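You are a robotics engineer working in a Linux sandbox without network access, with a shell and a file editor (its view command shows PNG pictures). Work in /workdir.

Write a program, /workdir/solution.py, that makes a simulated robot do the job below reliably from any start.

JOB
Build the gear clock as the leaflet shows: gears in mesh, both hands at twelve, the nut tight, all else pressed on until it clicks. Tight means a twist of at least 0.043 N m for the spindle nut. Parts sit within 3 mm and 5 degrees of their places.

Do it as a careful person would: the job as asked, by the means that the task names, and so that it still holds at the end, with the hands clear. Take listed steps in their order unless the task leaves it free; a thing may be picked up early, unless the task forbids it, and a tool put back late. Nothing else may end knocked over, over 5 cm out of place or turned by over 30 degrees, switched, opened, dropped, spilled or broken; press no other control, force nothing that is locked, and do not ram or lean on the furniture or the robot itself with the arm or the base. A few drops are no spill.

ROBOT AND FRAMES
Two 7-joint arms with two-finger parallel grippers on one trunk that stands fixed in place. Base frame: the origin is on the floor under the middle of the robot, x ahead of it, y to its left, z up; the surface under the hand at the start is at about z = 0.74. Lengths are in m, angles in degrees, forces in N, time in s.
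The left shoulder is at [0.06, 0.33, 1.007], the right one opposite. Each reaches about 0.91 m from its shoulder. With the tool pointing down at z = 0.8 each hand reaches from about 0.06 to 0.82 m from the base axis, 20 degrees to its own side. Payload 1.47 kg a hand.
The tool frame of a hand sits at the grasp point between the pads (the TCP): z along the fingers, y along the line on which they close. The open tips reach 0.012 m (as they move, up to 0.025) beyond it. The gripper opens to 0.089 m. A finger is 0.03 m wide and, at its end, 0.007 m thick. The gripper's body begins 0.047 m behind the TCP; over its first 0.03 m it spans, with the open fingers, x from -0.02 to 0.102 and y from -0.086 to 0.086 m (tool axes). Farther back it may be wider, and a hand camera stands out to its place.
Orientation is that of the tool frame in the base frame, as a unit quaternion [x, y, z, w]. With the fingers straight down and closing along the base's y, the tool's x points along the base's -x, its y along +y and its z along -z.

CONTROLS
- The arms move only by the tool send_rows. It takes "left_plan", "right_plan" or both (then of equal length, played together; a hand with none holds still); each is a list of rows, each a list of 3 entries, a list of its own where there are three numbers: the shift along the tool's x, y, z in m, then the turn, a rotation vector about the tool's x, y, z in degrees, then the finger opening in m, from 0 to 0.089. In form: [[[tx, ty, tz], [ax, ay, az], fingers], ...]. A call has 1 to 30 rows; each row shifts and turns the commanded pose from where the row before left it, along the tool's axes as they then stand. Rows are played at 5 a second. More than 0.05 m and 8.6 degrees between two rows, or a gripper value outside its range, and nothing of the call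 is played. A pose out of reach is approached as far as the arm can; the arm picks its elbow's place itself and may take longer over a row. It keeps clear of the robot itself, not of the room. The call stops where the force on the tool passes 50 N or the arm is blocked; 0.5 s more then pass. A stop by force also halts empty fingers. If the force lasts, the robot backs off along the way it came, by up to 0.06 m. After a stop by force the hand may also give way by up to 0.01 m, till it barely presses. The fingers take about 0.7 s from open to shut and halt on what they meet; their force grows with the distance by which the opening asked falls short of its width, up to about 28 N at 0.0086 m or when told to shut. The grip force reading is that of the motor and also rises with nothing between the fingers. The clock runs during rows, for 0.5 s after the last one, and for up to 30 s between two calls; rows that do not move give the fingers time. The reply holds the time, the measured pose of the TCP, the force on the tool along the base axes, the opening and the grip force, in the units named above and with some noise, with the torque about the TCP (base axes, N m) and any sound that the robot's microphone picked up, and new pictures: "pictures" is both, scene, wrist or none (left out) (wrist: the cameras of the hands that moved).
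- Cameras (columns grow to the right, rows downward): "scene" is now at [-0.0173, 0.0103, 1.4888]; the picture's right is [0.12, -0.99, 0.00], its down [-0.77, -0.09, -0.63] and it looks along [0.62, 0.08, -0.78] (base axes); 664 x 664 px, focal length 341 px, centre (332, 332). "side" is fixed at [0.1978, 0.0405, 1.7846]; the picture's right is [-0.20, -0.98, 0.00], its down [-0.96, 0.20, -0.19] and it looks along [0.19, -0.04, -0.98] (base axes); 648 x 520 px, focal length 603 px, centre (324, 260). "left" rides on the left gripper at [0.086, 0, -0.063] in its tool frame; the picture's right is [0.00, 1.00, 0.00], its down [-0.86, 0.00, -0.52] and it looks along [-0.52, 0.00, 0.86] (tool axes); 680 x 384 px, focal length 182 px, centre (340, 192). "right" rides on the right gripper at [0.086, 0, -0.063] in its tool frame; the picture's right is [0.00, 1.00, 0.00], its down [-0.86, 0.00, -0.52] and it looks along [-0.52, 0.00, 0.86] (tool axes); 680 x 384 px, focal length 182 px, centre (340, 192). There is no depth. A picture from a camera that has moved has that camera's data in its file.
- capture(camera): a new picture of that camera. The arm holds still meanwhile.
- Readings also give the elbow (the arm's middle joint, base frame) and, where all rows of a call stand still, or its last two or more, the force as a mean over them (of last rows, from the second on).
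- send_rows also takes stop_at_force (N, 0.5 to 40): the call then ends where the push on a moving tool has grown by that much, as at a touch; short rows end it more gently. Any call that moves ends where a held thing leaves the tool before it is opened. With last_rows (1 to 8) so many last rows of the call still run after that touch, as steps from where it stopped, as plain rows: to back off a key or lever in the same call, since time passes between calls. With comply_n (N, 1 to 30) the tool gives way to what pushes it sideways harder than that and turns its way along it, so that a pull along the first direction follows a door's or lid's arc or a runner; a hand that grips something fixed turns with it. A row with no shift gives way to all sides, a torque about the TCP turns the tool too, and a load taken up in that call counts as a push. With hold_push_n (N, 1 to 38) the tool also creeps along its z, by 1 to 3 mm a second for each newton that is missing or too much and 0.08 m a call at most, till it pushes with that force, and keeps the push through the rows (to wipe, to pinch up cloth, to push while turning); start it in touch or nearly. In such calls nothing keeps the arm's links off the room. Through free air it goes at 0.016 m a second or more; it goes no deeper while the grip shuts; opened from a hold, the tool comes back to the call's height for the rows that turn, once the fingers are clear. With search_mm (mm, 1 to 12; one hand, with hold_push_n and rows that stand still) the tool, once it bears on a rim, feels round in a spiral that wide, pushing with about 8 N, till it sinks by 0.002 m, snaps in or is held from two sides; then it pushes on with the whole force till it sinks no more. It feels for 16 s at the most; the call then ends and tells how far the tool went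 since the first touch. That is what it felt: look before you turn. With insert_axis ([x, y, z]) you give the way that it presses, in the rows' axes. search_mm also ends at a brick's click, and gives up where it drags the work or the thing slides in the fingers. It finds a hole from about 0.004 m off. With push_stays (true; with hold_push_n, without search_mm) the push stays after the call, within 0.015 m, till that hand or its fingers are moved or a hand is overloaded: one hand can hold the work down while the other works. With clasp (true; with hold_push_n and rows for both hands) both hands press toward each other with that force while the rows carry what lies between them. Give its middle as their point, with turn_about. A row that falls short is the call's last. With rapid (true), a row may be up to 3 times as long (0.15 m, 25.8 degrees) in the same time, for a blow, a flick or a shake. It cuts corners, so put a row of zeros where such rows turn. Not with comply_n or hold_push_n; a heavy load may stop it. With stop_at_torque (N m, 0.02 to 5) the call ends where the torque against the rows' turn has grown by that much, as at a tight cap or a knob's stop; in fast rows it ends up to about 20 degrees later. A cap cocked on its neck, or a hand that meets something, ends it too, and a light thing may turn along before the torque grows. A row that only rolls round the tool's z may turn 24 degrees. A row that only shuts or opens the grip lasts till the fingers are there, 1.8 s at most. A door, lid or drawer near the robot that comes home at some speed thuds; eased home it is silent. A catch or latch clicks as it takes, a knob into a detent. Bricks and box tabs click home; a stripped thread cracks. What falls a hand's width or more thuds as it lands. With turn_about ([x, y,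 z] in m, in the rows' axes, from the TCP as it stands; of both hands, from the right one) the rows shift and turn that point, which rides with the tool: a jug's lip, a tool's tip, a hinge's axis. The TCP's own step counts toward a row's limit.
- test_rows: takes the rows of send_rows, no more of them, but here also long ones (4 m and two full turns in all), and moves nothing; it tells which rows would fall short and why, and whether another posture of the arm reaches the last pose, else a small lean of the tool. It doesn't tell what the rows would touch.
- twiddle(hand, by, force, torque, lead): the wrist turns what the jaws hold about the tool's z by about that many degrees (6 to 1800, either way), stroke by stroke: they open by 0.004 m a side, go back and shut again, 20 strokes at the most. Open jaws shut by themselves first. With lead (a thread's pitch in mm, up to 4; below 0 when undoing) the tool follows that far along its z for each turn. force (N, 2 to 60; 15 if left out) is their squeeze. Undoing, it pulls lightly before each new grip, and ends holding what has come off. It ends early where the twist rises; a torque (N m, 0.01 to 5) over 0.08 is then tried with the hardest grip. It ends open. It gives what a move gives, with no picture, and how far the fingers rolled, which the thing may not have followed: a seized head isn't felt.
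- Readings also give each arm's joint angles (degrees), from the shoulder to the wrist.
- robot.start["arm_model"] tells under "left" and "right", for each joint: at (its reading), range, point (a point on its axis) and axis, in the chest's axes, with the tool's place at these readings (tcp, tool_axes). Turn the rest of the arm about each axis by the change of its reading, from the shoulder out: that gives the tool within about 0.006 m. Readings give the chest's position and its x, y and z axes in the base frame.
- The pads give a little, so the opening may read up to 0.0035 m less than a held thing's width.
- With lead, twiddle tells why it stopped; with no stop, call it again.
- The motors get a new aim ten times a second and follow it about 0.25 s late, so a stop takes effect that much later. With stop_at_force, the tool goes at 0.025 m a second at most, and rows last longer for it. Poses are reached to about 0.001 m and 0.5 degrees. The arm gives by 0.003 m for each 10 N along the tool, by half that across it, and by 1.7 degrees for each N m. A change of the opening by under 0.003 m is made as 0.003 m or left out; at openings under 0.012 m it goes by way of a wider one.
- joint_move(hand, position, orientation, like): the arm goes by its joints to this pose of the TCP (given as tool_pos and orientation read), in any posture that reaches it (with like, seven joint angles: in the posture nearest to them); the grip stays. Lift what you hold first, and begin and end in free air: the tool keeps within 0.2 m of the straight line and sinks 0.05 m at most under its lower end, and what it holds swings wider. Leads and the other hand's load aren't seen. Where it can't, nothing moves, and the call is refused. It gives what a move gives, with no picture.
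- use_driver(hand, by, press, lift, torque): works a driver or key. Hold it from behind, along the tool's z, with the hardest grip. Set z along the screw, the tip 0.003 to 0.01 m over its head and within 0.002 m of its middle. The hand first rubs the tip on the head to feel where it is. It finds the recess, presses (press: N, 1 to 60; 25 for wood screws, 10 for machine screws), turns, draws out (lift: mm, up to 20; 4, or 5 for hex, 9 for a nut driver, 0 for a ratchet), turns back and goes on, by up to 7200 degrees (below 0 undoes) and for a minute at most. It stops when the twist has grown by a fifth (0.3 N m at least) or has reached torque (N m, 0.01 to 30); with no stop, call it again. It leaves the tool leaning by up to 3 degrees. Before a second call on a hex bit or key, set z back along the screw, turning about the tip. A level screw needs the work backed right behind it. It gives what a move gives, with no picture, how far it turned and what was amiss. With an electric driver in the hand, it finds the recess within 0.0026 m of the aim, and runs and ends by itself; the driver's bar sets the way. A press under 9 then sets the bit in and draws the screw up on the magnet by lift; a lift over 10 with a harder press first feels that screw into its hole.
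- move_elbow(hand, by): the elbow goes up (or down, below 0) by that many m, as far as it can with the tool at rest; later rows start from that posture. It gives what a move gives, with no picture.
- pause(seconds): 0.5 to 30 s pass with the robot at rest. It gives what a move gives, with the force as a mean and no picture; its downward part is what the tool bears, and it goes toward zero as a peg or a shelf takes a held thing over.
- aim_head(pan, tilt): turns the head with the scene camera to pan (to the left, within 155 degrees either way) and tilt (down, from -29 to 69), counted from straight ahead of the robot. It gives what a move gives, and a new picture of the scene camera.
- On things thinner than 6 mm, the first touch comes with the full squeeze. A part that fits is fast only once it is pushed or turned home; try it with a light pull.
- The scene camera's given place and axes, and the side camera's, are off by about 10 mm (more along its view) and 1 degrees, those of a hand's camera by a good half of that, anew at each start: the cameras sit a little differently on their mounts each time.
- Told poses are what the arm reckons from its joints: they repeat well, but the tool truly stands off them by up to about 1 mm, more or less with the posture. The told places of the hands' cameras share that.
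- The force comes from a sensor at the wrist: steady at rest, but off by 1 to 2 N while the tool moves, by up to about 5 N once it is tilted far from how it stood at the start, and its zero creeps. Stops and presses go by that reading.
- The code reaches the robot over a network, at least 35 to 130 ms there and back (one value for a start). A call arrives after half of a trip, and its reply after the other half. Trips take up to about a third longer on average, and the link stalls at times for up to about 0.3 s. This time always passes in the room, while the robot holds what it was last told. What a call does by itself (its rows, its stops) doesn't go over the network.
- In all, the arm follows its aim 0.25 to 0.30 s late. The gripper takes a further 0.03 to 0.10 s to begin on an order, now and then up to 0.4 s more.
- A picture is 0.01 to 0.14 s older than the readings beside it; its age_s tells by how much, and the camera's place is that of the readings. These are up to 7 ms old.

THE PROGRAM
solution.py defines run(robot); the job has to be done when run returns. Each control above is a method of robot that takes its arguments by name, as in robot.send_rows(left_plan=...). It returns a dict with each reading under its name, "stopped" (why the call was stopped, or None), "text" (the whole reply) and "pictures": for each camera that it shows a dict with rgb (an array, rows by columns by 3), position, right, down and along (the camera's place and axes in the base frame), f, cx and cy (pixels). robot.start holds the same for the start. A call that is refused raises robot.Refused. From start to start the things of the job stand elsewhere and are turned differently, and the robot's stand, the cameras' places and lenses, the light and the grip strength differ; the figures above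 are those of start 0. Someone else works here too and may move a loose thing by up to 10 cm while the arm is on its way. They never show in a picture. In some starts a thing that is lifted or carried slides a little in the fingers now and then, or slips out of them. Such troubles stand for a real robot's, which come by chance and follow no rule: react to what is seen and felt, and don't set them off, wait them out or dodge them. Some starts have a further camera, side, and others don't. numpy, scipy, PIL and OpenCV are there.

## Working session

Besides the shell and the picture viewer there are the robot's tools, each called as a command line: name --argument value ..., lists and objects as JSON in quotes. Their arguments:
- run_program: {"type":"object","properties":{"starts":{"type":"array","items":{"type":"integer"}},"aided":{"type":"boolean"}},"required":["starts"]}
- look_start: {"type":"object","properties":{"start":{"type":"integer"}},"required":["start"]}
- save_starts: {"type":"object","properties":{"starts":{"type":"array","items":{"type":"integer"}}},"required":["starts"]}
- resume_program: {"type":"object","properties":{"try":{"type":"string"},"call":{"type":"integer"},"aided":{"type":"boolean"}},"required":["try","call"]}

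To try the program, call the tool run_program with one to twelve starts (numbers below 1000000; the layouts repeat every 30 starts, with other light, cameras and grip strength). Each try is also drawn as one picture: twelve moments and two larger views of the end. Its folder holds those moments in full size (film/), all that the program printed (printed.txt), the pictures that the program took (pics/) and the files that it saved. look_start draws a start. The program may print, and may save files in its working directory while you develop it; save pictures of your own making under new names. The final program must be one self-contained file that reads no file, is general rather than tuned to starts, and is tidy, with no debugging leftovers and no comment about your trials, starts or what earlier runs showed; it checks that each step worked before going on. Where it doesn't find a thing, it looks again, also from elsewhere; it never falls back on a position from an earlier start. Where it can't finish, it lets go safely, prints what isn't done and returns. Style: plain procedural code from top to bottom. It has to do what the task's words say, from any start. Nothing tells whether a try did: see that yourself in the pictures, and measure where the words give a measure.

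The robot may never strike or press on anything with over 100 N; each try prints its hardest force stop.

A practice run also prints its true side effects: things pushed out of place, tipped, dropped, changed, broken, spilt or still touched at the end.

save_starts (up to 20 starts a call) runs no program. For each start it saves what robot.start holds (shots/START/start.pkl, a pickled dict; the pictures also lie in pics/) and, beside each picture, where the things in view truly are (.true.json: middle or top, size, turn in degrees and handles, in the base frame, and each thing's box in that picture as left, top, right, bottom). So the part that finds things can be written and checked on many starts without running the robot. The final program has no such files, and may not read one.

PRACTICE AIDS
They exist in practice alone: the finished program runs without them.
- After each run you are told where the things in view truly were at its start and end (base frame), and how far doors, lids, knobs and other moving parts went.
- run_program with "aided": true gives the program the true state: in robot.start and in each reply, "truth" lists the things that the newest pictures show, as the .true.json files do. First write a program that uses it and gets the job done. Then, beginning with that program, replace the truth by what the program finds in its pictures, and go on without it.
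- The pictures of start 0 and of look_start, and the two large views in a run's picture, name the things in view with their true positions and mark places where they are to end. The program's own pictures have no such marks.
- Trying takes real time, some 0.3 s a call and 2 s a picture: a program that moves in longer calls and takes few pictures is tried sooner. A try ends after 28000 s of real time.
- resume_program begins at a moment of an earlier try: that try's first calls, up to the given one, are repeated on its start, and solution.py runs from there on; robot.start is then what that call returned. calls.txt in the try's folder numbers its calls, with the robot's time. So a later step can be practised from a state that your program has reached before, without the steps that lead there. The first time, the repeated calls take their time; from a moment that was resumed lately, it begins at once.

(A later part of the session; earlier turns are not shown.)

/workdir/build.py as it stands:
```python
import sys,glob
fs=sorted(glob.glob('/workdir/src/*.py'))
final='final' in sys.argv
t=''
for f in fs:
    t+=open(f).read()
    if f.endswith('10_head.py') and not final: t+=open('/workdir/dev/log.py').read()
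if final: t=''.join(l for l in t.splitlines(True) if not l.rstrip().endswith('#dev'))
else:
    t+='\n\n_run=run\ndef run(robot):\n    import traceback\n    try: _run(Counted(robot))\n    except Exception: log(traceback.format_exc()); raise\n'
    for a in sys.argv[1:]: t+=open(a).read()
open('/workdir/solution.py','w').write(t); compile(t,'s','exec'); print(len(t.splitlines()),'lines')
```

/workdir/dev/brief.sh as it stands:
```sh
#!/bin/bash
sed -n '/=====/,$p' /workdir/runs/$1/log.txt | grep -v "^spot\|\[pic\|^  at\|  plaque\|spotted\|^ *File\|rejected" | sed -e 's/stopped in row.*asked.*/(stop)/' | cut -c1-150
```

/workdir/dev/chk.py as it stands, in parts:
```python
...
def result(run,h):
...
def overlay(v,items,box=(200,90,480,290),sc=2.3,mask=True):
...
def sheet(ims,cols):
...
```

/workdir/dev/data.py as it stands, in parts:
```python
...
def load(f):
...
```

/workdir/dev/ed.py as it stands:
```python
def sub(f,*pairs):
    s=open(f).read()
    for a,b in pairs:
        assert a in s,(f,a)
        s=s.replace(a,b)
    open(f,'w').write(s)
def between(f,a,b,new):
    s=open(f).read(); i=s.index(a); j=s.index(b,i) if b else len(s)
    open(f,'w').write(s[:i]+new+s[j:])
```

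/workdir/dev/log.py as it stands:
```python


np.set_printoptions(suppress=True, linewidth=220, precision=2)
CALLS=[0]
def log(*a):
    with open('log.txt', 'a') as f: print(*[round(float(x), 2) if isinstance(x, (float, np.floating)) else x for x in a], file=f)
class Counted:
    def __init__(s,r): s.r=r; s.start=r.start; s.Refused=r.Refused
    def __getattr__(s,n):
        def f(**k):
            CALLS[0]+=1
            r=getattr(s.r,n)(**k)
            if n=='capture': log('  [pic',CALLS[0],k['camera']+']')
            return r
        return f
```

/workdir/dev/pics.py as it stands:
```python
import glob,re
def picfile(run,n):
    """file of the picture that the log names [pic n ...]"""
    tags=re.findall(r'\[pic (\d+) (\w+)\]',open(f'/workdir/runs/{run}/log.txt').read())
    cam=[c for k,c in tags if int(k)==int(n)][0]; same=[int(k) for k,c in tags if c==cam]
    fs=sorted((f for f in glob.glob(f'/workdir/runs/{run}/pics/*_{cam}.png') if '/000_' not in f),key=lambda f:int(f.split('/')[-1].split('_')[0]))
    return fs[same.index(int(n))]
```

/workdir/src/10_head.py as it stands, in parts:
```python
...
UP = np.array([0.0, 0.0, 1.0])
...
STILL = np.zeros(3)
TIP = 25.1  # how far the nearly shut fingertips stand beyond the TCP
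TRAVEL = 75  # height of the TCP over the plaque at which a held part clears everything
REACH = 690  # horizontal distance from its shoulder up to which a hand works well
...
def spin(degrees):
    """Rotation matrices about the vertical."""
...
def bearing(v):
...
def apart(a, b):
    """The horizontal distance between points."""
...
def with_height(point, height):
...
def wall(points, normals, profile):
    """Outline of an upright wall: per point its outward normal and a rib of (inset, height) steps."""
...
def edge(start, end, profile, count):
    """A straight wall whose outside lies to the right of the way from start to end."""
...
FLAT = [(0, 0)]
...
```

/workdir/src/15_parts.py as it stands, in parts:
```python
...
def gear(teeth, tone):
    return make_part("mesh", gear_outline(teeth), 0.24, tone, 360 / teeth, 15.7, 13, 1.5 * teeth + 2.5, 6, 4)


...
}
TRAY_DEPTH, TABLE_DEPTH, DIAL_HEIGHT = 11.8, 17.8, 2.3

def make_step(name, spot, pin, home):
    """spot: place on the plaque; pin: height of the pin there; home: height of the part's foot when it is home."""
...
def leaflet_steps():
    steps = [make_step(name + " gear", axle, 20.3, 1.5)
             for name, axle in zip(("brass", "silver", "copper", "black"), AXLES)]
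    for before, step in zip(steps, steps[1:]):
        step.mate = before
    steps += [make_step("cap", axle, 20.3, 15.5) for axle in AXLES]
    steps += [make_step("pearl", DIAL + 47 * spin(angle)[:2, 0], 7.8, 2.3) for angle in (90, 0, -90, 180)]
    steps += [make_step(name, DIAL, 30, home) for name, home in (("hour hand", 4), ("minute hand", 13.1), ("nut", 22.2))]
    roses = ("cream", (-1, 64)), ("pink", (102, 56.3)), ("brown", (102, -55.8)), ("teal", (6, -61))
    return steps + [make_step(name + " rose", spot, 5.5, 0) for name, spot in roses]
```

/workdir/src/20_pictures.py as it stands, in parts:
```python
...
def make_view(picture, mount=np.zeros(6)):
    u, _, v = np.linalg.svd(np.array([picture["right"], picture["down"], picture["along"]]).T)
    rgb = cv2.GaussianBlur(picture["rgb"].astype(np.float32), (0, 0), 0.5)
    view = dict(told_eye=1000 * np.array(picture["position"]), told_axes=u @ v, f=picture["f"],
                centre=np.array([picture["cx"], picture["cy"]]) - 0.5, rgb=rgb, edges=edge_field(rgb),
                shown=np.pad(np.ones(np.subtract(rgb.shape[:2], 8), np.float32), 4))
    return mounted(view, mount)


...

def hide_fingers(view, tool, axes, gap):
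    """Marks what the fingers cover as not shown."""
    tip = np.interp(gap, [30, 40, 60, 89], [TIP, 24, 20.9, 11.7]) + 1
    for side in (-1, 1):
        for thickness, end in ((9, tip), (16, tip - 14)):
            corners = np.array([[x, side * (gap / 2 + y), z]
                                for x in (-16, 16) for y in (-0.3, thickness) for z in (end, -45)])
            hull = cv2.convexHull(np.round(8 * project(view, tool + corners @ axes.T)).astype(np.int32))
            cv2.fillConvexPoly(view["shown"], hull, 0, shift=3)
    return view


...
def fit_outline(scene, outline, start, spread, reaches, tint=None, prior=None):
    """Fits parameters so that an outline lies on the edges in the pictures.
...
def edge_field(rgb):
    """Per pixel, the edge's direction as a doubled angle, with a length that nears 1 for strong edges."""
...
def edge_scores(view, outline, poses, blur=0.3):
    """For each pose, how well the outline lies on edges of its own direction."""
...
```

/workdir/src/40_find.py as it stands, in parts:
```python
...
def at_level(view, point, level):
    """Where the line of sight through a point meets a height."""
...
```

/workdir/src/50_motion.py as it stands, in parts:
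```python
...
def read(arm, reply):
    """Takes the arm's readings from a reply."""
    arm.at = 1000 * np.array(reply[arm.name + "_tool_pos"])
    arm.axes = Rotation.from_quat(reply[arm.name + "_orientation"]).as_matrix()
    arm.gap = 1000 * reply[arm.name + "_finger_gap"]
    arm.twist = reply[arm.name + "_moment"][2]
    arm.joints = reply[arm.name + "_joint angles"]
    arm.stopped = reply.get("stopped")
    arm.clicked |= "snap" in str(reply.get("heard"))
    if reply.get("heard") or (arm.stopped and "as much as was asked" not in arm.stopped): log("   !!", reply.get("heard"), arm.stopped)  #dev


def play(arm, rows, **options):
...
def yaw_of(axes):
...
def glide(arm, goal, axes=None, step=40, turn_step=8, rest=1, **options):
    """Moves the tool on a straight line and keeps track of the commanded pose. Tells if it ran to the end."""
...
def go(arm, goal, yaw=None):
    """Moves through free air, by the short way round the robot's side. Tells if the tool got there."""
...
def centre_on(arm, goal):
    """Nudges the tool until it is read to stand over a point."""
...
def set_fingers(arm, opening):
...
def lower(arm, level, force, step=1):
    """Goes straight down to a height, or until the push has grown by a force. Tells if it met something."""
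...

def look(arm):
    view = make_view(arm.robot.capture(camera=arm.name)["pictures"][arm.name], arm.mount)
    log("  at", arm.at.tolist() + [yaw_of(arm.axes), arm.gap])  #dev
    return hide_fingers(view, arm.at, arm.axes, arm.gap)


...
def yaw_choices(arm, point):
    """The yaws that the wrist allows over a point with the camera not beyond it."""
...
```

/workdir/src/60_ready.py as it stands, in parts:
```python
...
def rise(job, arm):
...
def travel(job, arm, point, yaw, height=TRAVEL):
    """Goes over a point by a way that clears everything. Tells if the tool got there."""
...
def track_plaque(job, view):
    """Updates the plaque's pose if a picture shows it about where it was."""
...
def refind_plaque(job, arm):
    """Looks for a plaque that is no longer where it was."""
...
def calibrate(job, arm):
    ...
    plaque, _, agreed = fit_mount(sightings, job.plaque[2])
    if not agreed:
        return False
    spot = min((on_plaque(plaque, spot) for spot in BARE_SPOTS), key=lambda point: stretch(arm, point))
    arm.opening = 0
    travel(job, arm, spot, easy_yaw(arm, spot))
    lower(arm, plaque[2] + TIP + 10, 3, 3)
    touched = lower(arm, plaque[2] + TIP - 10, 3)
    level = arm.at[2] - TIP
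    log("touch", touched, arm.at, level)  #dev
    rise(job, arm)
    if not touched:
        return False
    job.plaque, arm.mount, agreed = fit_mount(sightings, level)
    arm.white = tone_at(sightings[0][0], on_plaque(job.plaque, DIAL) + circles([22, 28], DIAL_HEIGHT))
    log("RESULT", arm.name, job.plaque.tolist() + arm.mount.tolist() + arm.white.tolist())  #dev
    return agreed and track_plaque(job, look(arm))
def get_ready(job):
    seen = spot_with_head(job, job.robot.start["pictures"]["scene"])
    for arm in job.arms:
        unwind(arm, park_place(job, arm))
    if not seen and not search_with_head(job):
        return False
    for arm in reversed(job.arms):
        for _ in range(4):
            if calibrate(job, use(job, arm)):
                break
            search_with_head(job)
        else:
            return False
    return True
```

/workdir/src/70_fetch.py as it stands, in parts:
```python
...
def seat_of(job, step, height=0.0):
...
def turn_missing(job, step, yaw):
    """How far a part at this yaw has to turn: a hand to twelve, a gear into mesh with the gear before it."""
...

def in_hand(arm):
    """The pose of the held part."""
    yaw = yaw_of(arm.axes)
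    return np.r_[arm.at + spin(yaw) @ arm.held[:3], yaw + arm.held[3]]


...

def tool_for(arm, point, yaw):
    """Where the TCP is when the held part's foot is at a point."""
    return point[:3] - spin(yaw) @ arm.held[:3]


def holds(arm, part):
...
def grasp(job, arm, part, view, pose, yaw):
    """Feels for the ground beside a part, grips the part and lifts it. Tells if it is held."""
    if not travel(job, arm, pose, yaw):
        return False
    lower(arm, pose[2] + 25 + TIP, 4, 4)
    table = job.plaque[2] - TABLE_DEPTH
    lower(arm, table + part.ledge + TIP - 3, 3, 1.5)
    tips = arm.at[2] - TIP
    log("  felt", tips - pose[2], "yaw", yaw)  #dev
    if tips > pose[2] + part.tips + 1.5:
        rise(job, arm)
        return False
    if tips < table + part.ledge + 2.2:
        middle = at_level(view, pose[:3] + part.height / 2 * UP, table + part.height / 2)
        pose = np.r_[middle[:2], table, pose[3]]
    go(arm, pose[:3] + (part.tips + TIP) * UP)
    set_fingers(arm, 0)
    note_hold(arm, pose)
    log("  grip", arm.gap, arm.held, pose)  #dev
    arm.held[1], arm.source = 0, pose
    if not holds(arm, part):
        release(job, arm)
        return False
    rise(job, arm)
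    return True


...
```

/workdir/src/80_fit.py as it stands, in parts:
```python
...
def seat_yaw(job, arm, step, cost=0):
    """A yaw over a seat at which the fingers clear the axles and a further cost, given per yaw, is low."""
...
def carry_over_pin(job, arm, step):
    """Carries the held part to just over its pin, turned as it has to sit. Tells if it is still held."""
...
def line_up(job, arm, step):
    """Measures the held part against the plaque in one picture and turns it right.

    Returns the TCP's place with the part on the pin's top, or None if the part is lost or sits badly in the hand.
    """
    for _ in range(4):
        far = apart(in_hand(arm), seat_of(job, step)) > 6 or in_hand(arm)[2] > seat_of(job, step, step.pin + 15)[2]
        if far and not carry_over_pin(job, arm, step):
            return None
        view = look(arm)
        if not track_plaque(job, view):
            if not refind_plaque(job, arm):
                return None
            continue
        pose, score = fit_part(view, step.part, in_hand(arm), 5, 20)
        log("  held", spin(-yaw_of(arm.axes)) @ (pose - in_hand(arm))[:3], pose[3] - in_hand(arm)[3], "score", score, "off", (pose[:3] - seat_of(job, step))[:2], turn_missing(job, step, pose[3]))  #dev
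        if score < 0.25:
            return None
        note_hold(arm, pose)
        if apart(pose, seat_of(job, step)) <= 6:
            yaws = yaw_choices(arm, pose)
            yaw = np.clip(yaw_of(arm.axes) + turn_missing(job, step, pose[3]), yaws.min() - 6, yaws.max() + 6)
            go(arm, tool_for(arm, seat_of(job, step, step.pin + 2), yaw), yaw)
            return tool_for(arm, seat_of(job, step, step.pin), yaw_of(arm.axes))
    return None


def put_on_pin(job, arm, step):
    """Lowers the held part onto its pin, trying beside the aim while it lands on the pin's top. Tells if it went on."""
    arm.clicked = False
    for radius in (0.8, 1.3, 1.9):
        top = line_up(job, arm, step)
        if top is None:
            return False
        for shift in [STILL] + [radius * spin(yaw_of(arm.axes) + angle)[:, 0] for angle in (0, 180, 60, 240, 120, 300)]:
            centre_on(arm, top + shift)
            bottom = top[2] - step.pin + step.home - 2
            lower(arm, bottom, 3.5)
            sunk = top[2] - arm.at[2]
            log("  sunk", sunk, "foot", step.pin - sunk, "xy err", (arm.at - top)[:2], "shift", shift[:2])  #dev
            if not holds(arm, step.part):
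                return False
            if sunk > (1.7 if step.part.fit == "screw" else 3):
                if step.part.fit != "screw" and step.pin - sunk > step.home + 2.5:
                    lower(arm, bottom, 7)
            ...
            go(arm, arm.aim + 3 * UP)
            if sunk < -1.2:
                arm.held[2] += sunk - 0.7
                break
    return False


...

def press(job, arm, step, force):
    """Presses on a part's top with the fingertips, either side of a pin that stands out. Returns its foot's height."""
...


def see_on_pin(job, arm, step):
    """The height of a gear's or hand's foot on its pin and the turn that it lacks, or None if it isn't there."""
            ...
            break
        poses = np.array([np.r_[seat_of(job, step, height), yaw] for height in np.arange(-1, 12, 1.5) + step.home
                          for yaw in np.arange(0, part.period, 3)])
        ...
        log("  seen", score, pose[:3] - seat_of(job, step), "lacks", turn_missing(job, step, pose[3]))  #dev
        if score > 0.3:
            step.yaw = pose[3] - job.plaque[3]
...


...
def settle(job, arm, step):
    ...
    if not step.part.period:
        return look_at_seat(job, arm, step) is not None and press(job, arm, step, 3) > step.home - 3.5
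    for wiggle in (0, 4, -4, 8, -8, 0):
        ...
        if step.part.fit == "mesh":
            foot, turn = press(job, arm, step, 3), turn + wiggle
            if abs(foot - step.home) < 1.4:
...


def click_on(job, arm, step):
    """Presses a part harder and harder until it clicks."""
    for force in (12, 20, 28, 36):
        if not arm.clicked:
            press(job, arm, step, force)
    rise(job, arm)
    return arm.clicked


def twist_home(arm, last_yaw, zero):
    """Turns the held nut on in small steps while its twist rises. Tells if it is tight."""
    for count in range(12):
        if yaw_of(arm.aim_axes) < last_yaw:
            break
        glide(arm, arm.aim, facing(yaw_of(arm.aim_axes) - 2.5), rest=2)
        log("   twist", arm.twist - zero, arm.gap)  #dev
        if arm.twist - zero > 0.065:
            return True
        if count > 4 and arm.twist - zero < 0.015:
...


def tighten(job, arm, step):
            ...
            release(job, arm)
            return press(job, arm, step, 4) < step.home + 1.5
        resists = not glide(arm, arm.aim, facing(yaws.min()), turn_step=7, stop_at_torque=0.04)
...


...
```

View /workdir/dev/a.png

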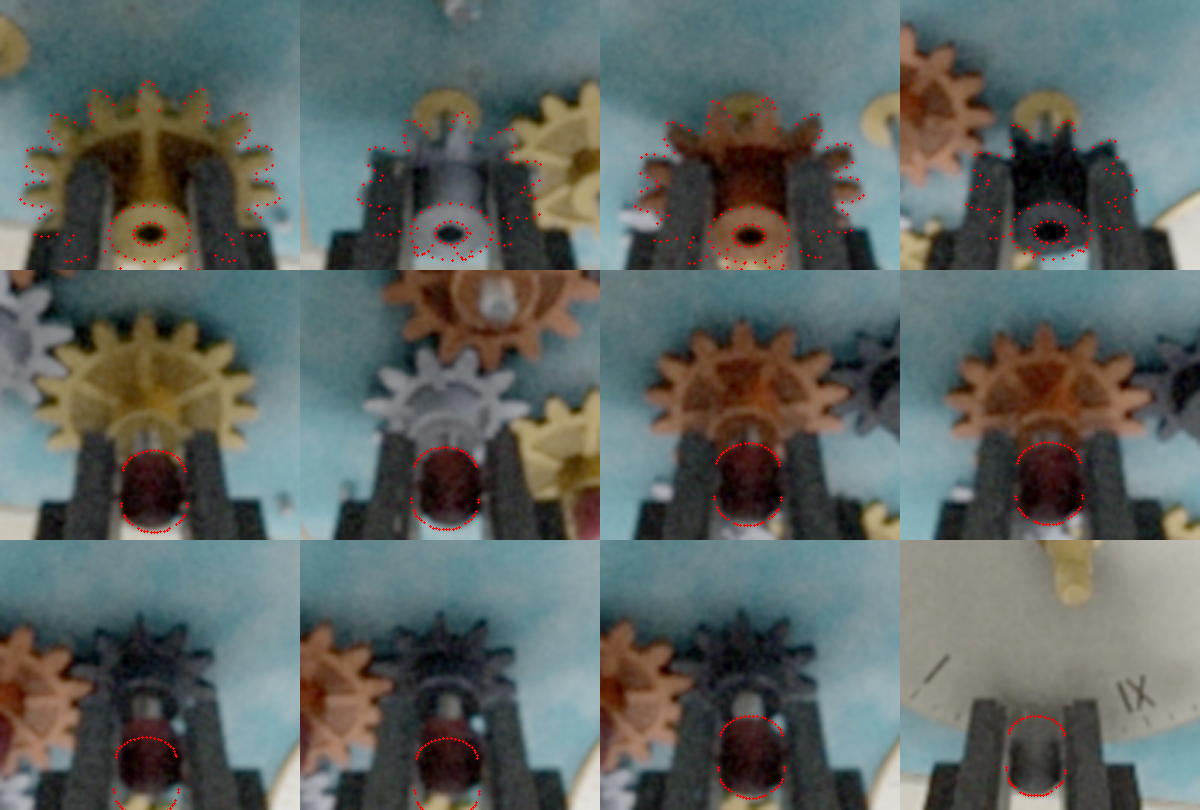

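```bash
cd /workdir/dev && cat t8.py; grep -B4 "^=====" ../runs/01[234]*/log.txt | grep "pic" | head -3; for r in 012_start0 013_start31 014_start32; do grep -A2 RESULT ../runs/$r/log.txt | grep -v RESULT | cut -c1-150; done
```

```text
import sys,pickle,time; sys.path.insert(0,'dev')
for f in ('10_head','15_parts','20_pictures','30_plaque','40_find'): exec(open(f'src/{f}.py').read())
from data import *
import re
np.set_printoptions(suppress=True, linewidth=220, precision=2)
def log(*a): pass
T={k:[] for k in PARTS}; F={k:[] for k in PARTS}; tt=[]
for run in sys.argv[1:]:
    st=int(run.split('start')[1]); parts,pl=layout(st)
    res={l.split()[1]:[float(x) for x in re.findall(r'float64\((.*?)\)',l)] for l in open(f'runs/{run}/log.txt') if l.startswith('RESULT')}
    for h in ('left','right'):
        fs=sorted(glob.glob(f'runs/{run}/pics/*_{h}.png')); m=np.array(res[h][4:])
        white=palette_of(make_view(load(fs[1]),m),pl); print(white.dial,white.table-white.dial)
        for f in fs[-3:]:
            v=make_view(load(f),m); c=np.r_[(v['eye']+v['axes'][:,2]*160)[:2],746.5]
            for name,part in PARTS.items():
                CANDS=[]; t0=time.time(); found=spot_parts(v,white,pl,part,c,150,[]); dt=time.time()-t0; tt.append(dt)
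                mine=[p for p in parts if p[0]==name.split()[0]]
                for q,pose,score,tone,cr in CANDS:
                    if q is not part: continue
                    gap=tone_gap(tone,part.tone)
                    ok=any(apart(pose,p[1:3])<3.5 for p in mine); acc=any(pose is q for q in found)
                    (T if ok else F)[name].append((score,gap,score-.6*gap-.8*max(0,cr-.25),cr,*tone))
                    if acc and not ok: print('FALSE',f,name,pose,np.array([score,gap,cr]),min(apart(pose,p[1:3]) for p in mine).round(1))
                for p in mine:
                    px=project(v,np.array([*p[1:3],746]))
                    if 20<px[0]<660 and 20<px[1]<205 and abs(np.array(p[1:3])-c[:2]).max()<145 and not any(apart(q,p[1:3])<3.5 for q in found): print('MISS',f,name,px,[(x[0] is part,np.r_[x[2],x[3],x[4]]) for x in CANDS if apart(x[1],p[1:3])<8][:3])
for k in PARTS:
    t=np.array(T[k]); f=np.array(F[k]).reshape(-1,7)
    print(k,len(t),'like',np.percentile(t[:,2],[0,50,100]),'gap',t[:,1].max().round(2),'crowd',t[:,3].max().round(2),'tone',t[:,4:].mean(0),'| false',np.sort(f[:,2])[-4:])
print('time',np.mean(tt),np.max(tt))
../runs/012_start0/log.txt-  [pic 61 left]
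../runs/012_start0/log.txt-  [pic 84 left]
../runs/012_start0/log.txt-  [pic 114 left]
spot 1.44 [328.   24.  760.5 172. ]
  [pic 28 right]
--
  [pic 43 right]
  plaque [350.53  29.61 757.63 172.7 ] 58 87 170 126.81
--
  [pic 61 left]
  plaque [349.9   31.15 758.18 172.69] 81 86 162 141.68
  [pic 25 right]
  at [396.8, -109.3, 834.0999999999999, np.float64(-7.109784431393061), 0.0]
--
  [pic 43 left]
  at [358.9, 16.2, 832.2, np.float64(0.0002291824305038155), 0.0]
  [pic 25 right]
  at [416.5, -34.3, 833.9, np.float64(-0.4583642498602277), 0.0]
--
  [pic 43 left]
  at [438.0, 120.89999999999999, 832.4, np.float64(11.250232612731546), 0.0]
```

```bash
cd /workdir/dev && cat > t21.py <<'EOF'
exec(open('chk.py').read())
ims=[]
CAM=np.array([[0,1,0],[-0.857,0,-0.515],[-0.515,0,0.857]]).T
for run,n in (('012_start0',43),('012_start0',61),('013_start31',25),('013_start31',43),('014_start32',25),('014_start32',43)):
    f=picfile(run,n); h=f[:-4].split('_')[-1]; r=result(run,h); v=make_view(load(f),r[4:10])
    axes=v['told_axes']@np.linalg.inv(CAM); at=v['told_eye']-axes@[86,0,-63]
    yaw=bearing(-axes[:,0]); pose=np.r_[at-24.3*UP,yaw]
    prof=[(0,0),(0,0)]
    o=np.concatenate([edge((-15,7),(-15,-7),FLAT,12)]+[edge((-15,-7),(-15,-7.01),[(0,z)],1)*[1,1,1] for z in ()])
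    sides=[wall(np.array([[-15,s*7.0]]),[[0,s]],[(0,z)]) for s in (-1,1) for z in np.arange(1,12,1)]
    o=np.concatenate([o]+sides)
    p,fit=fit_outline(lambda t:[(v,t)],o,pose,[3,3,0.01,0.01],[4,3,2,1.5,1.5])
    print(run,h,r[4:10],'offset',spin(-yaw)@(p-pose)[:3],fit.sum())
    ims.append(overlay(v,[(o,p)],(290,190,390,290),4,False))
sheet(ims,3)
EOF
python3 t21.py; grep "  held" ../runs/012_start0/log.txt | cut -c1-60
```

```text
012_start0 right [ 1.15 -1.84  1.74 -0.34 -0.12  0.68] offset [ 0.18 -0.73 -0.  ] 21
012_start0 left [-4.44 -0.36 -3.51 -0.23 -0.23  0.03] offset [ 0.19 -0.85 -0.  ] 21
013_start31 right [-5.1  -4.29  0.44  0.43  0.3   0.38] offset [-0.14 -1.04  0.  ] 22
013_start31 left [ 0.07  0.73  0.55 -0.42  0.04  0.16] offset [-0.03  0.77  0.  ] 23
014_start32 right [ 1.9  -3.52  4.03 -0.24  0.49 -0.52] offset [-0.36 -0.94 -0.  ] 19
014_start32 left [ 0.59 -1.63 10.02  0.12 -0.07  0.22] offset [ 0.56 -0.81  0.  ] 20
  held [-1.5   1.33 -0.  ] -1.48 score 0.47 off [-1.01  1.79
  held [-1.48  1.07  0.  ] -8.82 score 0.32 off [-1.82  1.  
  held [-0.55  1.43  0.  ] -10.14 score 0.46 off [0.49 0.43]
  held [-0.84  1.05 -0.  ] -0.49 score 0.3 off [-0.34  1.23]
  held [-1.67  1.31 -0.  ] 0.0 score 0.5 off [-0.9   1.39] -
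```

View /workdir/dev/a.png

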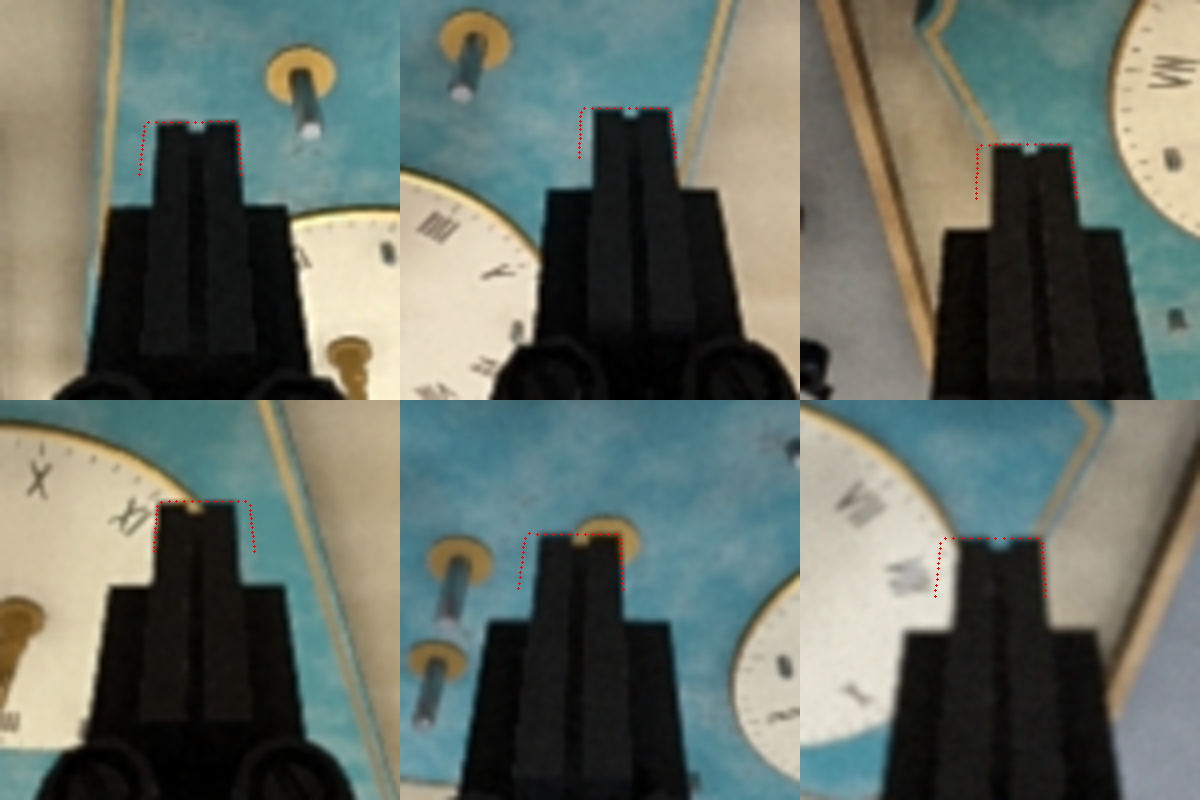

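```bash
cd /workdir && cat > /tmp/e.py <<'EOF'
import sys; sys.path.insert(0,'dev')
from ed import *
sub('src/10_head.py',
 ('TIP = 25.1  # how far the nearly shut fingertips stand beyond the TCP\n','TIP = 25.4  # how far the fingertips stand beyond the TCP when they hold a part\nGRIP_SHIFT = 0.6  # how far to the side of the TCP the squeezing fingers hold a part\n'))
sub('src/15_parts.py',
 ('TRAY_DEPTH, TABLE_DEPTH, DIAL_HEIGHT = 11.8, 17.8, 2.3','TRAY_DEPTH, TABLE_DEPTH, DIAL_HEIGHT = 12.7, 18.7, 2.3'),
 ('15.7, 13, 1.5 * teeth + 2.5, 6, 4)','15.7, 12.7, 1.5 * teeth + 2.5, 6, 3.7)'),
 ('axle, 20.3, 1.5)','axle, 20.3, 1.2)'),
 ('make_step("cap", axle, 20.3, 15.5)','make_step("cap", axle, 20.3, 14.7)'))
sub('src/20_pictures.py',
 ('''def hide_fingers(view, tool, axes, gap):
    """Marks what the fingers cover as not shown."""
    tip = np.interp(gap, [30, 40, 60, 89], [TIP, 24, 20.9, 11.7]) + 1
''','''def brightened(view):
    """The view with its shadows lifted."""
    rgb = 24 * np.sqrt(view["rgb"] + 4)
    return dict(view, rgb=rgb, edges=edge_field(rgb))


def tip_length(gap):
    """How far the fingertips stand beyond the TCP at an opening."""
    return np.interp(gap, [0, 10, 30, 40, 60, 89], [24.3, TIP, TIP, 24.2, 20.9, 11.7])


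def hide_fingers(view, tool, axes, gap):
    """Marks what the fingers cover as not shown."""
    tip = tip_length(gap) + 1
'''))
sub('src/50_motion.py',
 ('''    arm.twist = reply[arm.name + "_moment"][2]
''','''    arm.force = np.array(reply[arm.name + "_force"])
    arm.twist = reply[arm.name + "_moment"][2]
'''),
 ('''def look(arm):
    view = make_view(arm.robot.capture(camera=arm.name)["pictures"][arm.name], arm.mount)
''','''def tips_level(arm):
    return arm.at[2] - tip_length(arm.gap)


def look(arm):
    reply = arm.robot.capture(camera=arm.name)
    read(arm, reply)
    view = make_view(reply["pictures"][arm.name], arm.mount)
'''))
sub('src/60_ready.py',('level = arm.at[2] - TIP','level = tips_level(arm)'))
between('src/70_fetch.py','def in_hand(arm):','def tool_for','''def in_hand(arm, hold):
    """The poses that a part has for given holds, which are poses relative to the hand."""
    yaw = yaw_of(arm.axes)
    return np.concatenate([arm.at + hold[..., :3] @ spin(yaw).T, yaw + hold[..., 3:]], -1)


def fit_hold(view, arm, part):
    """How the held part sits between the fingers in a picture."""
    view = brightened(view)
    swing = min(20, part.period / 2)
    changes = np.array([[x, 0, 0, turn] for x in np.arange(-8, 8.1, 0.5) for turn in np.arange(-swing, swing + 1, 2)])
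    scores = edge_scores(view, part.outline, in_hand(arm, arm.held + changes), 0.7)
    rough = arm.held + changes[np.argmax(scores - abs(changes) @ [0.02, 0, 0, 0.002])]
    hold, _ = fit_outline(lambda trial: [(view, in_hand(arm, trial))], part.outline, rough, [0.8, 0.3, 0.01, 4],
                          [1.5, 1.2, 1.2])
    log("  held", hold, "change", hold - arm.held, "score", edge_scores(view, part.outline, in_hand(arm, hold)))  #dev
    return hold


''')
between('src/70_fetch.py','    table = job.plaque[2] - TABLE_DEPTH','    if not holds(arm, part):','''    touched = lower(arm, job.plaque[2] - TABLE_DEPTH + part.ledge + TIP - 5, 3, 1.5)
    ground = tips_level(arm) - part.ledge
    log("  felt", ground - pose[2], "yaw", yaw)  #dev
    if not touched or ground > pose[2] + 3:
        rise(job, arm)
        return False
    middle = at_level(view, pose[:3] + part.height / 2 * UP, ground + part.height / 2)
    arm.source = with_height(middle, ground)
    go(arm, arm.source + (part.tips + TIP) * UP)
    set_fingers(arm, 0)
    yaw = yaw_of(arm.axes)
    along, _, below = spin(-yaw) @ (arm.source - arm.at)
    arm.held = np.array([along, GRIP_SHIFT, below, pose[3] - yaw])
    log("  grip", arm.gap, arm.held, arm.source)  #dev
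''')
between('src/80_fit.py','    for _ in range(4):\n        far =','def put_on_pin','''    for _ in range(4):
        pose = in_hand(arm, arm.held)
        far = apart(pose, seat_of(job, step)) > 6 or pose[2] > job.plaque[2] + step.pin + 15
        if far and not carry_over_pin(job, arm, step):
            return None
        view = look(arm)
        if not track_plaque(job, view):
            if not refind_plaque(job, arm):
                return None
            continue
        arm.held = fit_hold(view, arm, step.part)
        pose = in_hand(arm, arm.held)
        if apart(pose, seat_of(job, step)) <= 6:
            yaws = yaw_choices(arm, pose)
            yaw = np.clip(yaw_of(arm.axes) + turn_missing(job, step, pose[3]), yaws.min() - 6, yaws.max() + 6)
            go(arm, tool_for(arm, seat_of(job, step, step.pin + 2), yaw), yaw)
            return tool_for(arm, seat_of(job, step, step.pin), yaw_of(arm.axes))
    return None


''')
sub('src/80_fit.py',
 ('or None if the part is lost or sits badly in the hand.','or None if the part or the plaque is lost.'),
 ('''"xy err", (arm.at - top)[:2], "shift", shift[:2])''','''"xy err", (spin(-yaw_of(arm.axes)) @ (arm.at - top))[:2])'''),
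 ('''            if sunk < -1.2:
                arm.held[2] += sunk - 0.7
''','''            if sunk < -1.5:
                arm.held[2] += sunk
'''),
 ('''        poses = np.array([np.r_[seat_of''','''        view = brightened(view)
        poses = np.array([np.r_[seat_of'''),
 ('if score > 0.3:','if score > 0.27:'),
 ('press(job, arm, step, 3) >','touch_top(job, arm, step) >'),
 ('press(job, arm, step, 3), turn','touch_top(job, arm, step), turn'),
 ('press(job, arm, step, 4) <','touch_top(job, arm, step) <'))
between('src/80_fit.py','def press(','def see_on_pin','''def touch_top(job, arm, step):
    """Touches a part's top with the fingertips, either side of a pin that stands out. Returns its foot's height."""
    arm.opening = 0 if step.pin < step.home + step.part.height else step.part.width / 2 + 2.6
    top = seat_of(job, step, step.home + step.part.height + TIP)
    travel(job, arm, top, seat_yaw(job, arm, step))
    if not lower(arm, max(top[2] + 8, job.plaque[2] + step.pin + TIP + 3), 3, 3):
        centre_on(arm, top)
        lower(arm, top[2] - 6, 3)
    log("  touch: foot", tips_level(arm) - job.plaque[2] - step.part.height, "gap", arm.gap, arm.clicked)  #dev
    return tips_level(arm) - job.plaque[2] - step.part.height


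''')
between('src/80_fit.py','def click_on(','def twist_home','''def click_on(job, arm, step):
    """Presses on a part until it clicks, giving way to the side so that the push stays straight."""
    if not arm.clicked:
        if arm.at[2] > job.plaque[2] + TRAVEL - 5:
            touch_top(job, arm, step)
        play(arm, [(STILL, STILL)] * 2)
        start, zero = arm.aim, arm.force
        for _ in range(30):
            load = arm.force - zero
            if arm.clicked or load[2] > 38 or not glide(arm, arm.aim + np.r_[0.3 * load[:2], -1.5]):
                break
        log("  pressed", load, "foot", tips_level(arm) - job.plaque[2] - step.part.height, arm.clicked)  #dev
        glide(arm, start, step=5)
    rise(job, arm)
    return arm.clicked


''')
EOF
python3 /tmp/e.py && grep -n "note_hold\|in_hand(arm)\|press(" src/*.py; python3 build.py
```

```text
1228 lines
```

run_program --starts '[32,31]'

```text
start 32: the program crashed; ended at 17 s after 10 calls; force stops 0; side effects: none; picture: runs/018_start32/film.png
truly, at the start (base frame, m): clock plaque middle [0.483, 0.008, 0.764], turned -100.0 degrees; brass gear middle [0.418, 0.227, 0.752], turned 22.0 degrees; silver gear middle [0.416, 0.307, 0.752], turned -13.0 degrees; copper gear middle [0.498, 0.309, 0.752], turned 8.0 degrees; black gear middle [0.5, 0.227, 0.752], turned -20.0 degrees; red axle cap middle [0.4, 0.377, 0.752], turned -90.0 degrees; red axle cap middle [0.446, 0.377, 0.752], turned -90.0 degrees; red axle cap middle [0.492, 0.377, 0.752], turned -90.0 degrees; red axle cap middle [0.538, 0.377, 0.752], turned -90.0 degrees; hour pearl middle [0.402, -0.195, 0.753], turned -90.0 degrees; hour pearl middle [0.402, -0.247, 0.753], turned -90.0 degrees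; hour pearl middle [0.402, -0.299, 0.753], turned -90.0 degrees; hour pearl middle [0.402, -0.351, 0.753], turned -90.0 degrees; cream rose stud middle [0.456, -0.249, 0.756], turned -90.0 degrees; pink rose stud middle [0.456, -0.365, 0.756], turned -90.0 degrees; brown rose stud middle [0.456, -0.191, 0.756], turned -90.0 degrees
truly, at the end (base frame, m): clock plaque middle [0.483, 0.008, 0.764], turned -100.0 degrees; brass gear middle [0.418, 0.227, 0.752], turned 22.0 degrees; silver gear middle [0.416, 0.307, 0.752], turned -13.0 degrees; copper gear middle [0.498, 0.309, 0.752], turned 8.0 degrees; black gear middle [0.5, 0.227, 0.752], turned -20.0 degrees; red axle cap middle [0.4, 0.377, 0.752], turned -90.0 degrees; red axle cap middle [0.446, 0.377, 0.752], turned -90.0 degrees; red axle cap middle [0.492, 0.377, 0.752], turned -90.0 degrees; red axle cap middle [0.538, 0.377, 0.752], turned -90.0 degrees; hour pearl middle [0.402, -0.195, 0.753], turned -90.0 degrees; hour pearl middle [0.402, -0.247, 0.753], turned -90.0 degrees; hour pearl middle [0.402, -0.299, 0.753], turned -90.0 degrees; hour pearl middle [0.402, -0.351, 0.753], turned -90.0 degrees; cream rose stud middle [0.456, -0.249, 0.756], turned -90.0 degrees; pink rose stud middle [0.456, -0.365, 0.756], turned -90.0 degrees; brown rose stud middle [0.456, -0.191, 0.756], turned -90.0 degrees
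Traceback (most recent call last):
  File "solution.py", line 1227, in run
    try: _run(Counted(robot))
         ~~~~^^^^^^^^^^^^^^^^
  File "solution.py", line 1208, in run
    if get_ready(job):
       ~~~~~~~~~^^^^^
  File "solution.py", line 769, in get_ready
    if calibrate(job, use(job, arm)):
       ~~~~~~~~~^^^^^^^^^^^^^^^^^^^^
  File "solution.py", line 735, in calibrate
    view = look(arm)
  File "solution.py", line 609, in look
    read(arm, reply)
    ~~~~^^^^^^^^^^^^
  File "solution.py", line 524, in read
    arm.at = 1000 * np.array(reply[arm.name + "_tool_pos"])
                             ~~~~~^^^^^^^^^^^^^^^^^^^^^^^^
KeyError: 'right_tool_pos'

start 31: the program crashed; ended at 20 s after 10 calls; force stops 0; side effects: none; picture: runs/018_start31/film.png
truly, at the start (base frame, m): clock plaque middle [0.477, -0.018, 0.764], turned 17.0 degrees; brass gear middle [0.418, 0.227, 0.752], turned 22.0 degrees; silver gear middle [0.416, 0.307, 0.752], turned -13.0 degrees; copper gear middle [0.498, 0.309, 0.752], turned 8.0 degrees; black gear middle [0.5, 0.227, 0.752], turned -20.0 degrees; red axle cap middle [0.4, 0.377, 0.752], turned -90.0 degrees; red axle cap middle [0.446, 0.377, 0.752], turned -90.0 degrees; red axle cap middle [0.492, 0.377, 0.752], turned -90.0 degrees; red axle cap middle [0.538, 0.377, 0.752], turned -90.0 degrees; hour pearl middle [0.402, -0.195, 0.753], turned -90.0 degrees; hour pearl middle [0.402, -0.247, 0.753], turned -90.0 degrees; hour pearl middle [0.402, -0.299, 0.753], turned -90.0 degrees; hour pearl middle [0.402, -0.351, 0.753], turned -90.0 degrees; cream rose stud middle [0.456, -0.249, 0.756], turned -90.0 degrees; pink rose stud middle [0.456, -0.365, 0.756], turned -90.0 degrees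; brown rose stud middle [0.456, -0.191, 0.756], turned -90.0 degrees
truly, at the end (base frame, m): clock plaque middle [0.477, -0.018, 0.764], turned 17.0 degrees; brass gear middle [0.418, 0.227, 0.752], turned 22.0 degrees; silver gear middle [0.416, 0.307, 0.752], turned -13.0 degrees; copper gear middle [0.498, 0.309, 0.752], turned 8.0 degrees; black gear middle [0.5, 0.227, 0.752], turned -20.0 degrees; red axle cap middle [0.4, 0.377, 0.752], turned -90.0 degrees; red axle cap middle [0.446, 0.377, 0.752], turned -90.0 degrees; red axle cap middle [0.492, 0.377, 0.752], turned -90.0 degrees; red axle cap middle [0.538, 0.377, 0.752], turned -90.0 degrees; hour pearl middle [0.402, -0.195, 0.753], turned -90.0 degrees; hour pearl middle [0.402, -0.247, 0.753], turned -90.0 degrees; hour pearl middle [0.402, -0.299, 0.753], turned -90.0 degrees; hour pearl middle [0.402, -0.351, 0.753], turned -90.0 degrees; cream rose stud middle [0.456, -0.249, 0.756], turned -90.0 degrees; pink rose stud middle [0.456, -0.365, 0.756], turned -90.0 degrees; brown rose stud middle [0.456, -0.191, 0.756], turned -90.0 degrees
Traceback (most recent call last):
  File "solution.py", line 1227, in run
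    try: _run(Counted(robot))
         ~~~~^^^^^^^^^^^^^^^^
  File "solution.py", line 1208, in run
    if get_ready(job):
       ~~~~~~~~~^^^^^
  File "solution.py", line 769, in get_ready
    if calibrate(job, use(job, arm)):
       ~~~~~~~~~^^^^^^^^^^^^^^^^^^^^
  File "solution.py", line 735, in calibrate
    view = look(arm)
  File "solution.py", line 609, in look
    read(arm, reply)
    ~~~~^^^^^^^^^^^^
  File "solution.py", line 524, in read
    arm.at = 1000 * np.array(reply[arm.name + "_tool_pos"])
                             ~~~~~^^^^^^^^^^^^^^^^^^^^^^^^
KeyError: 'right_tool_pos'
```

```bash
cd /workdir && python3 - <<'EOF'
import sys; sys.path.insert(0,'dev')
from ed import *
sub('src/50_motion.py',('''    reply = arm.robot.capture(camera=arm.name)
    read(arm, reply)
    view = make_view(reply["pictures"][arm.name], arm.mount)
''','''    view = make_view(arm.robot.capture(camera=arm.name)["pictures"][arm.name], arm.mount)
'''))
EOF
python3 build.py
```

```text
1226 lines
```

run_program --starts '[32]'

```text
start 32: the program ran to its end; ended at 536 s after 354 calls; force stops 0; side effects: none; picture: runs/019_start32/film.png
truly, at the start (base frame, m): clock plaque middle [0.483, 0.008, 0.764], turned -100.0 degrees; brass gear middle [0.418, 0.227, 0.752], turned 22.0 degrees; silver gear middle [0.416, 0.307, 0.752], turned -13.0 degrees; copper gear middle [0.498, 0.309, 0.752], turned 8.0 degrees; black gear middle [0.5, 0.227, 0.752], turned -20.0 degrees; red axle cap middle [0.4, 0.377, 0.752], turned -90.0 degrees; red axle cap middle [0.446, 0.377, 0.752], turned -90.0 degrees; red axle cap middle [0.492, 0.377, 0.752], turned -90.0 degrees; red axle cap middle [0.538, 0.377, 0.752], turned -90.0 degrees; hour pearl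 middle [0.402, -0.195, 0.753], turned -90.0 degrees; hour pearl middle [0.402, -0.247, 0.753], turned -90.0 degrees; hour pearl middle [0.402, -0.299, 0.753], turned -90.0 degrees; hour pearl middle [0.402, -0.351, 0.753], turned -90.0 degrees; cream rose stud middle [0.456, -0.249, 0.756], turned -90.0 degrees; pink rose stud middle [0.456, -0.365, 0.756], turned -90.0 degrees; brown rose stud middle [0.456, -0.191, 0.756], turned -90.0 degrees
truly, at the end (base frame, m): clock plaque middle [0.483, 0.008, 0.764], turned -100.0 degrees; brass gear middle [0.513, -0.04, 0.766], turned 25.0 degrees; silver gear middle [0.492, -0.076, 0.766], turned -74.0 degrees; copper gear middle [0.456, -0.066, 0.766], turned -20.0 degrees; black gear middle [0.449, -0.03, 0.766], turned -40.0 degrees; red axle cap middle [0.455, -0.066, 0.78], turned -147.0 degrees; red axle cap middle [0.453, 0.194, 0.752], turned 116.0 degrees; red axle cap middle [0.513, -0.04, 0.779], turned -135.0 degrees; red axle cap middle [0.492, -0.076, 0.779], turned -138.0 degrees; hour pearl middle [0.402, -0.195, 0.753], turned -90.0 degrees; hour pearl middle [0.402, -0.247, 0.753], turned -90.0 degrees; hour pearl middle [0.402, -0.299, 0.753], turned -90.0 degrees; hour pearl middle [0.402, -0.351, 0.753], turned -90.0 degrees; cream rose stud middle [0.456, -0.249, 0.756], turned -90.0 degrees; pink rose stud middle [0.456, -0.365, 0.756], turned -90.0 degrees; brown rose stud middle [0.456, -0.191, 0.756], turned -90.0 degrees
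Not done: cap, pearl, pearl, pearl, pearl, hour hand, minute hand, nut, cream rose, pink rose, brown rose, teal rose
```

```bash
cd /workdir && dev/brief.sh 019_start32
```

```text
===== brass gear call 43
  survey (0, 270) left
  felt 0.41 yaw 4.16
  grip 14.8 [ -0.72   0.6  -31.1   -4.71] [419.58 227.81 745.6 ]
  held [ -1.29   0.22 -31.1   -0.99] change [-0.57 -0.38 -0.    3.72] score 0.65
  sunk 18.77 foot 1.53 xy err [ 0.12 -0.56]
  seen 0.42 [-0.11 -0.32  3.2 ] lacks 0.0
  touch: foot 1.5 gap 10.8 False
===== silver gear call 74
  survey (0, 270) left
  felt 0.1 yaw 45.44
  grip 15.6 [  0.02   0.6  -31.4  -58.5 ] [417.48 307.74 745.4 ]
  held [ -1.46   0.39 -31.4  -57.32] change [-1.48 -0.21 -0.    1.18] score 0.4
  sunk 19.02 foot 1.28 xy err [ 0.08 -0.18]
  seen 0.38 [0.44 0.03 3.2 ] lacks 8.46
  touch: foot 1.33 gap 10.8 False
===== copper gear call 99
  survey (0, 270) left
  felt 0.53 yaw 43.29
  grip 15.6 [  0.39   0.6  -30.8  -35.34] [498.51 309.06 745.7 ]
  held [  0.27   0.47 -30.8  -34.92] change [-0.12 -0.13 -0.    0.42] score 0.44
  sunk 0.62 foot 19.68 xy err [-0.13 -0.46]
  sunk 18.82 foot 1.48 xy err [-0.12 -0.05]
  seen 0.39 [ 0.34 -0.13  1.7 ] lacks -0.26
  touch: foot 1.63 gap 10.4 False
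===== black gear call 137
  survey (0, 270) left
  felt 0.23 yaw 26.93
  grip 16.0 [ -0.66   0.6  -31.4  -11.04] [500.72 227.6  745.4 ]
  held [ -0.26   0.34 -31.4   -9.85] change [ 0.4  -0.26 -0.    1.19] score 0.4
  sunk 19.03 foot 1.27 xy err [ 0.01 -0.37]
  seen 0.35 [-0.28 -0.1   1.7 ] lacks 1.48
  touch: foot 1.57 gap 10.4 False
===== cap call 161
  survey (0, 270) left
  felt 0.27 yaw 46.26
  grip 12.7 [ -0.46   0.6  -27.4  -46.26] [492.69 377.35 745.5 ]
  held [ -0.81   0.68 -27.4  -46.26] change [-0.35  0.08 -0.    0.  ] score 0.62
  sunk -0.53 foot 20.83 xy err [ 0.81 -0.88]
  sunk 4.07 foot 16.23 xy err [0.12 0.43]
  touch: foot 16.57 gap 0.0 False
   !! snap None
  pressed [-1.6  1.8  9.1] foot 14.87 True
===== cap call 205
  survey (0, 270) left
  felt 0.11 yaw 47.7
  grip 12.7 [  0.21   0.6  -27.3  -47.8 ] [539.06 377.73 745.3 ]
  held [  0.03   0.88 -27.3  -47.8 ] change [-0.19  0.28 -0.    0.  ] score 0.69
  sunk 4.22 foot 16.08 xy err [ 0.7  -0.12]
  touch: foot 16.14 gap 0.0 False
   !! snap None
  pressed [-0.5  1.5  7.8] foot 15.04 True
===== cap call 243
  survey (0, 270) left
  felt 0.17 yaw 46.05
  grip 12.7 [  0.2    0.6  -27.6  -46.16] [446.74 377.73 745.4 ]
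   !! None stopped in row 8 (left hand): the held thing left the tool; the commanded pose is now the measured one
   go short left [455.59 -65.92 832.93] [451.6  98.8 831.7] [ -0.23   0.11 -17.33] [-2.3, 10.8, 33.2, 130.2, -9.1, 41.3, -125.5]
LOST 0.0
  survey (0, 270) left
  felt 0.17 yaw 57.98
  grip 12.7 [ -0.45   0.6  -27.7  -57.8 ] [400.78 377.7  745.4 ]
  held [ -0.05   0.53 -27.7  -57.8 ] change [ 0.4  -0.07 -0.    0.  ] score 0.42
  sunk 4.62 foot 15.68 xy err [0.7  0.03]
   !! snap None
  touch: foot 16.21 gap 0.0 True
===== cap call 289
  survey (0, 270) left
  felt 4.45 yaw 1.03
GRASP failed
  survey (0, 270) left
  felt 5.35 yaw 63.02
GRASP failed
  survey (0, 270) left
  felt 5.25 yaw 114.08
GRASP failed
  survey (0, 270) left
  felt 5.05 yaw 2.05
GRASP failed
  survey (0, 270) left
  felt 5.45 yaw 60.06
GRASP failed
  survey (0, 270) left
  felt 5.25 yaw 116.06
GRASP failed
  survey (0, 270) left
  felt 5.05 yaw 2.0
GRASP failed
  survey (0, 270) left
  felt 5.35 yaw 54.06
GRASP failed
```

```bash
cd /workdir && sed -n '/cap call 289/,$p' runs/019_start32/log.txt | head -14; cd dev; python3 crop.py 019_start32 0,0,680,384 1.1 2 $(sed -n '/cap call 289/,$p' ../runs/019_start32/log.txt | grep -o "pic [0-9]*" | head -4 | cut -c5-)
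```

```text
===== cap call 289
  survey (0, 270) left
  [pic 291 left]
  at [483.20000000000005, 278.1, 897.9, np.float64(32.992064119818636), 88.7]
   spotted [454.14 192.78 745.25   0.  ] 0.46
  [pic 293 left]
  at [454.2, 192.20000000000002, 832.7, np.float64(20.619759252570063), 24.9]
   spotted [455.44 194.09 745.25   0.  ] 0.41
  felt 4.45 yaw 1.03
GRASP failed
  survey (0, 270) left
  [pic 299 left]
  at [483.3, 279.1, 897.8000000000001, np.float64(33.24488815393924), 88.3]
   spotted [454.11 192.67 745.25  -0.  ] 0.48
```

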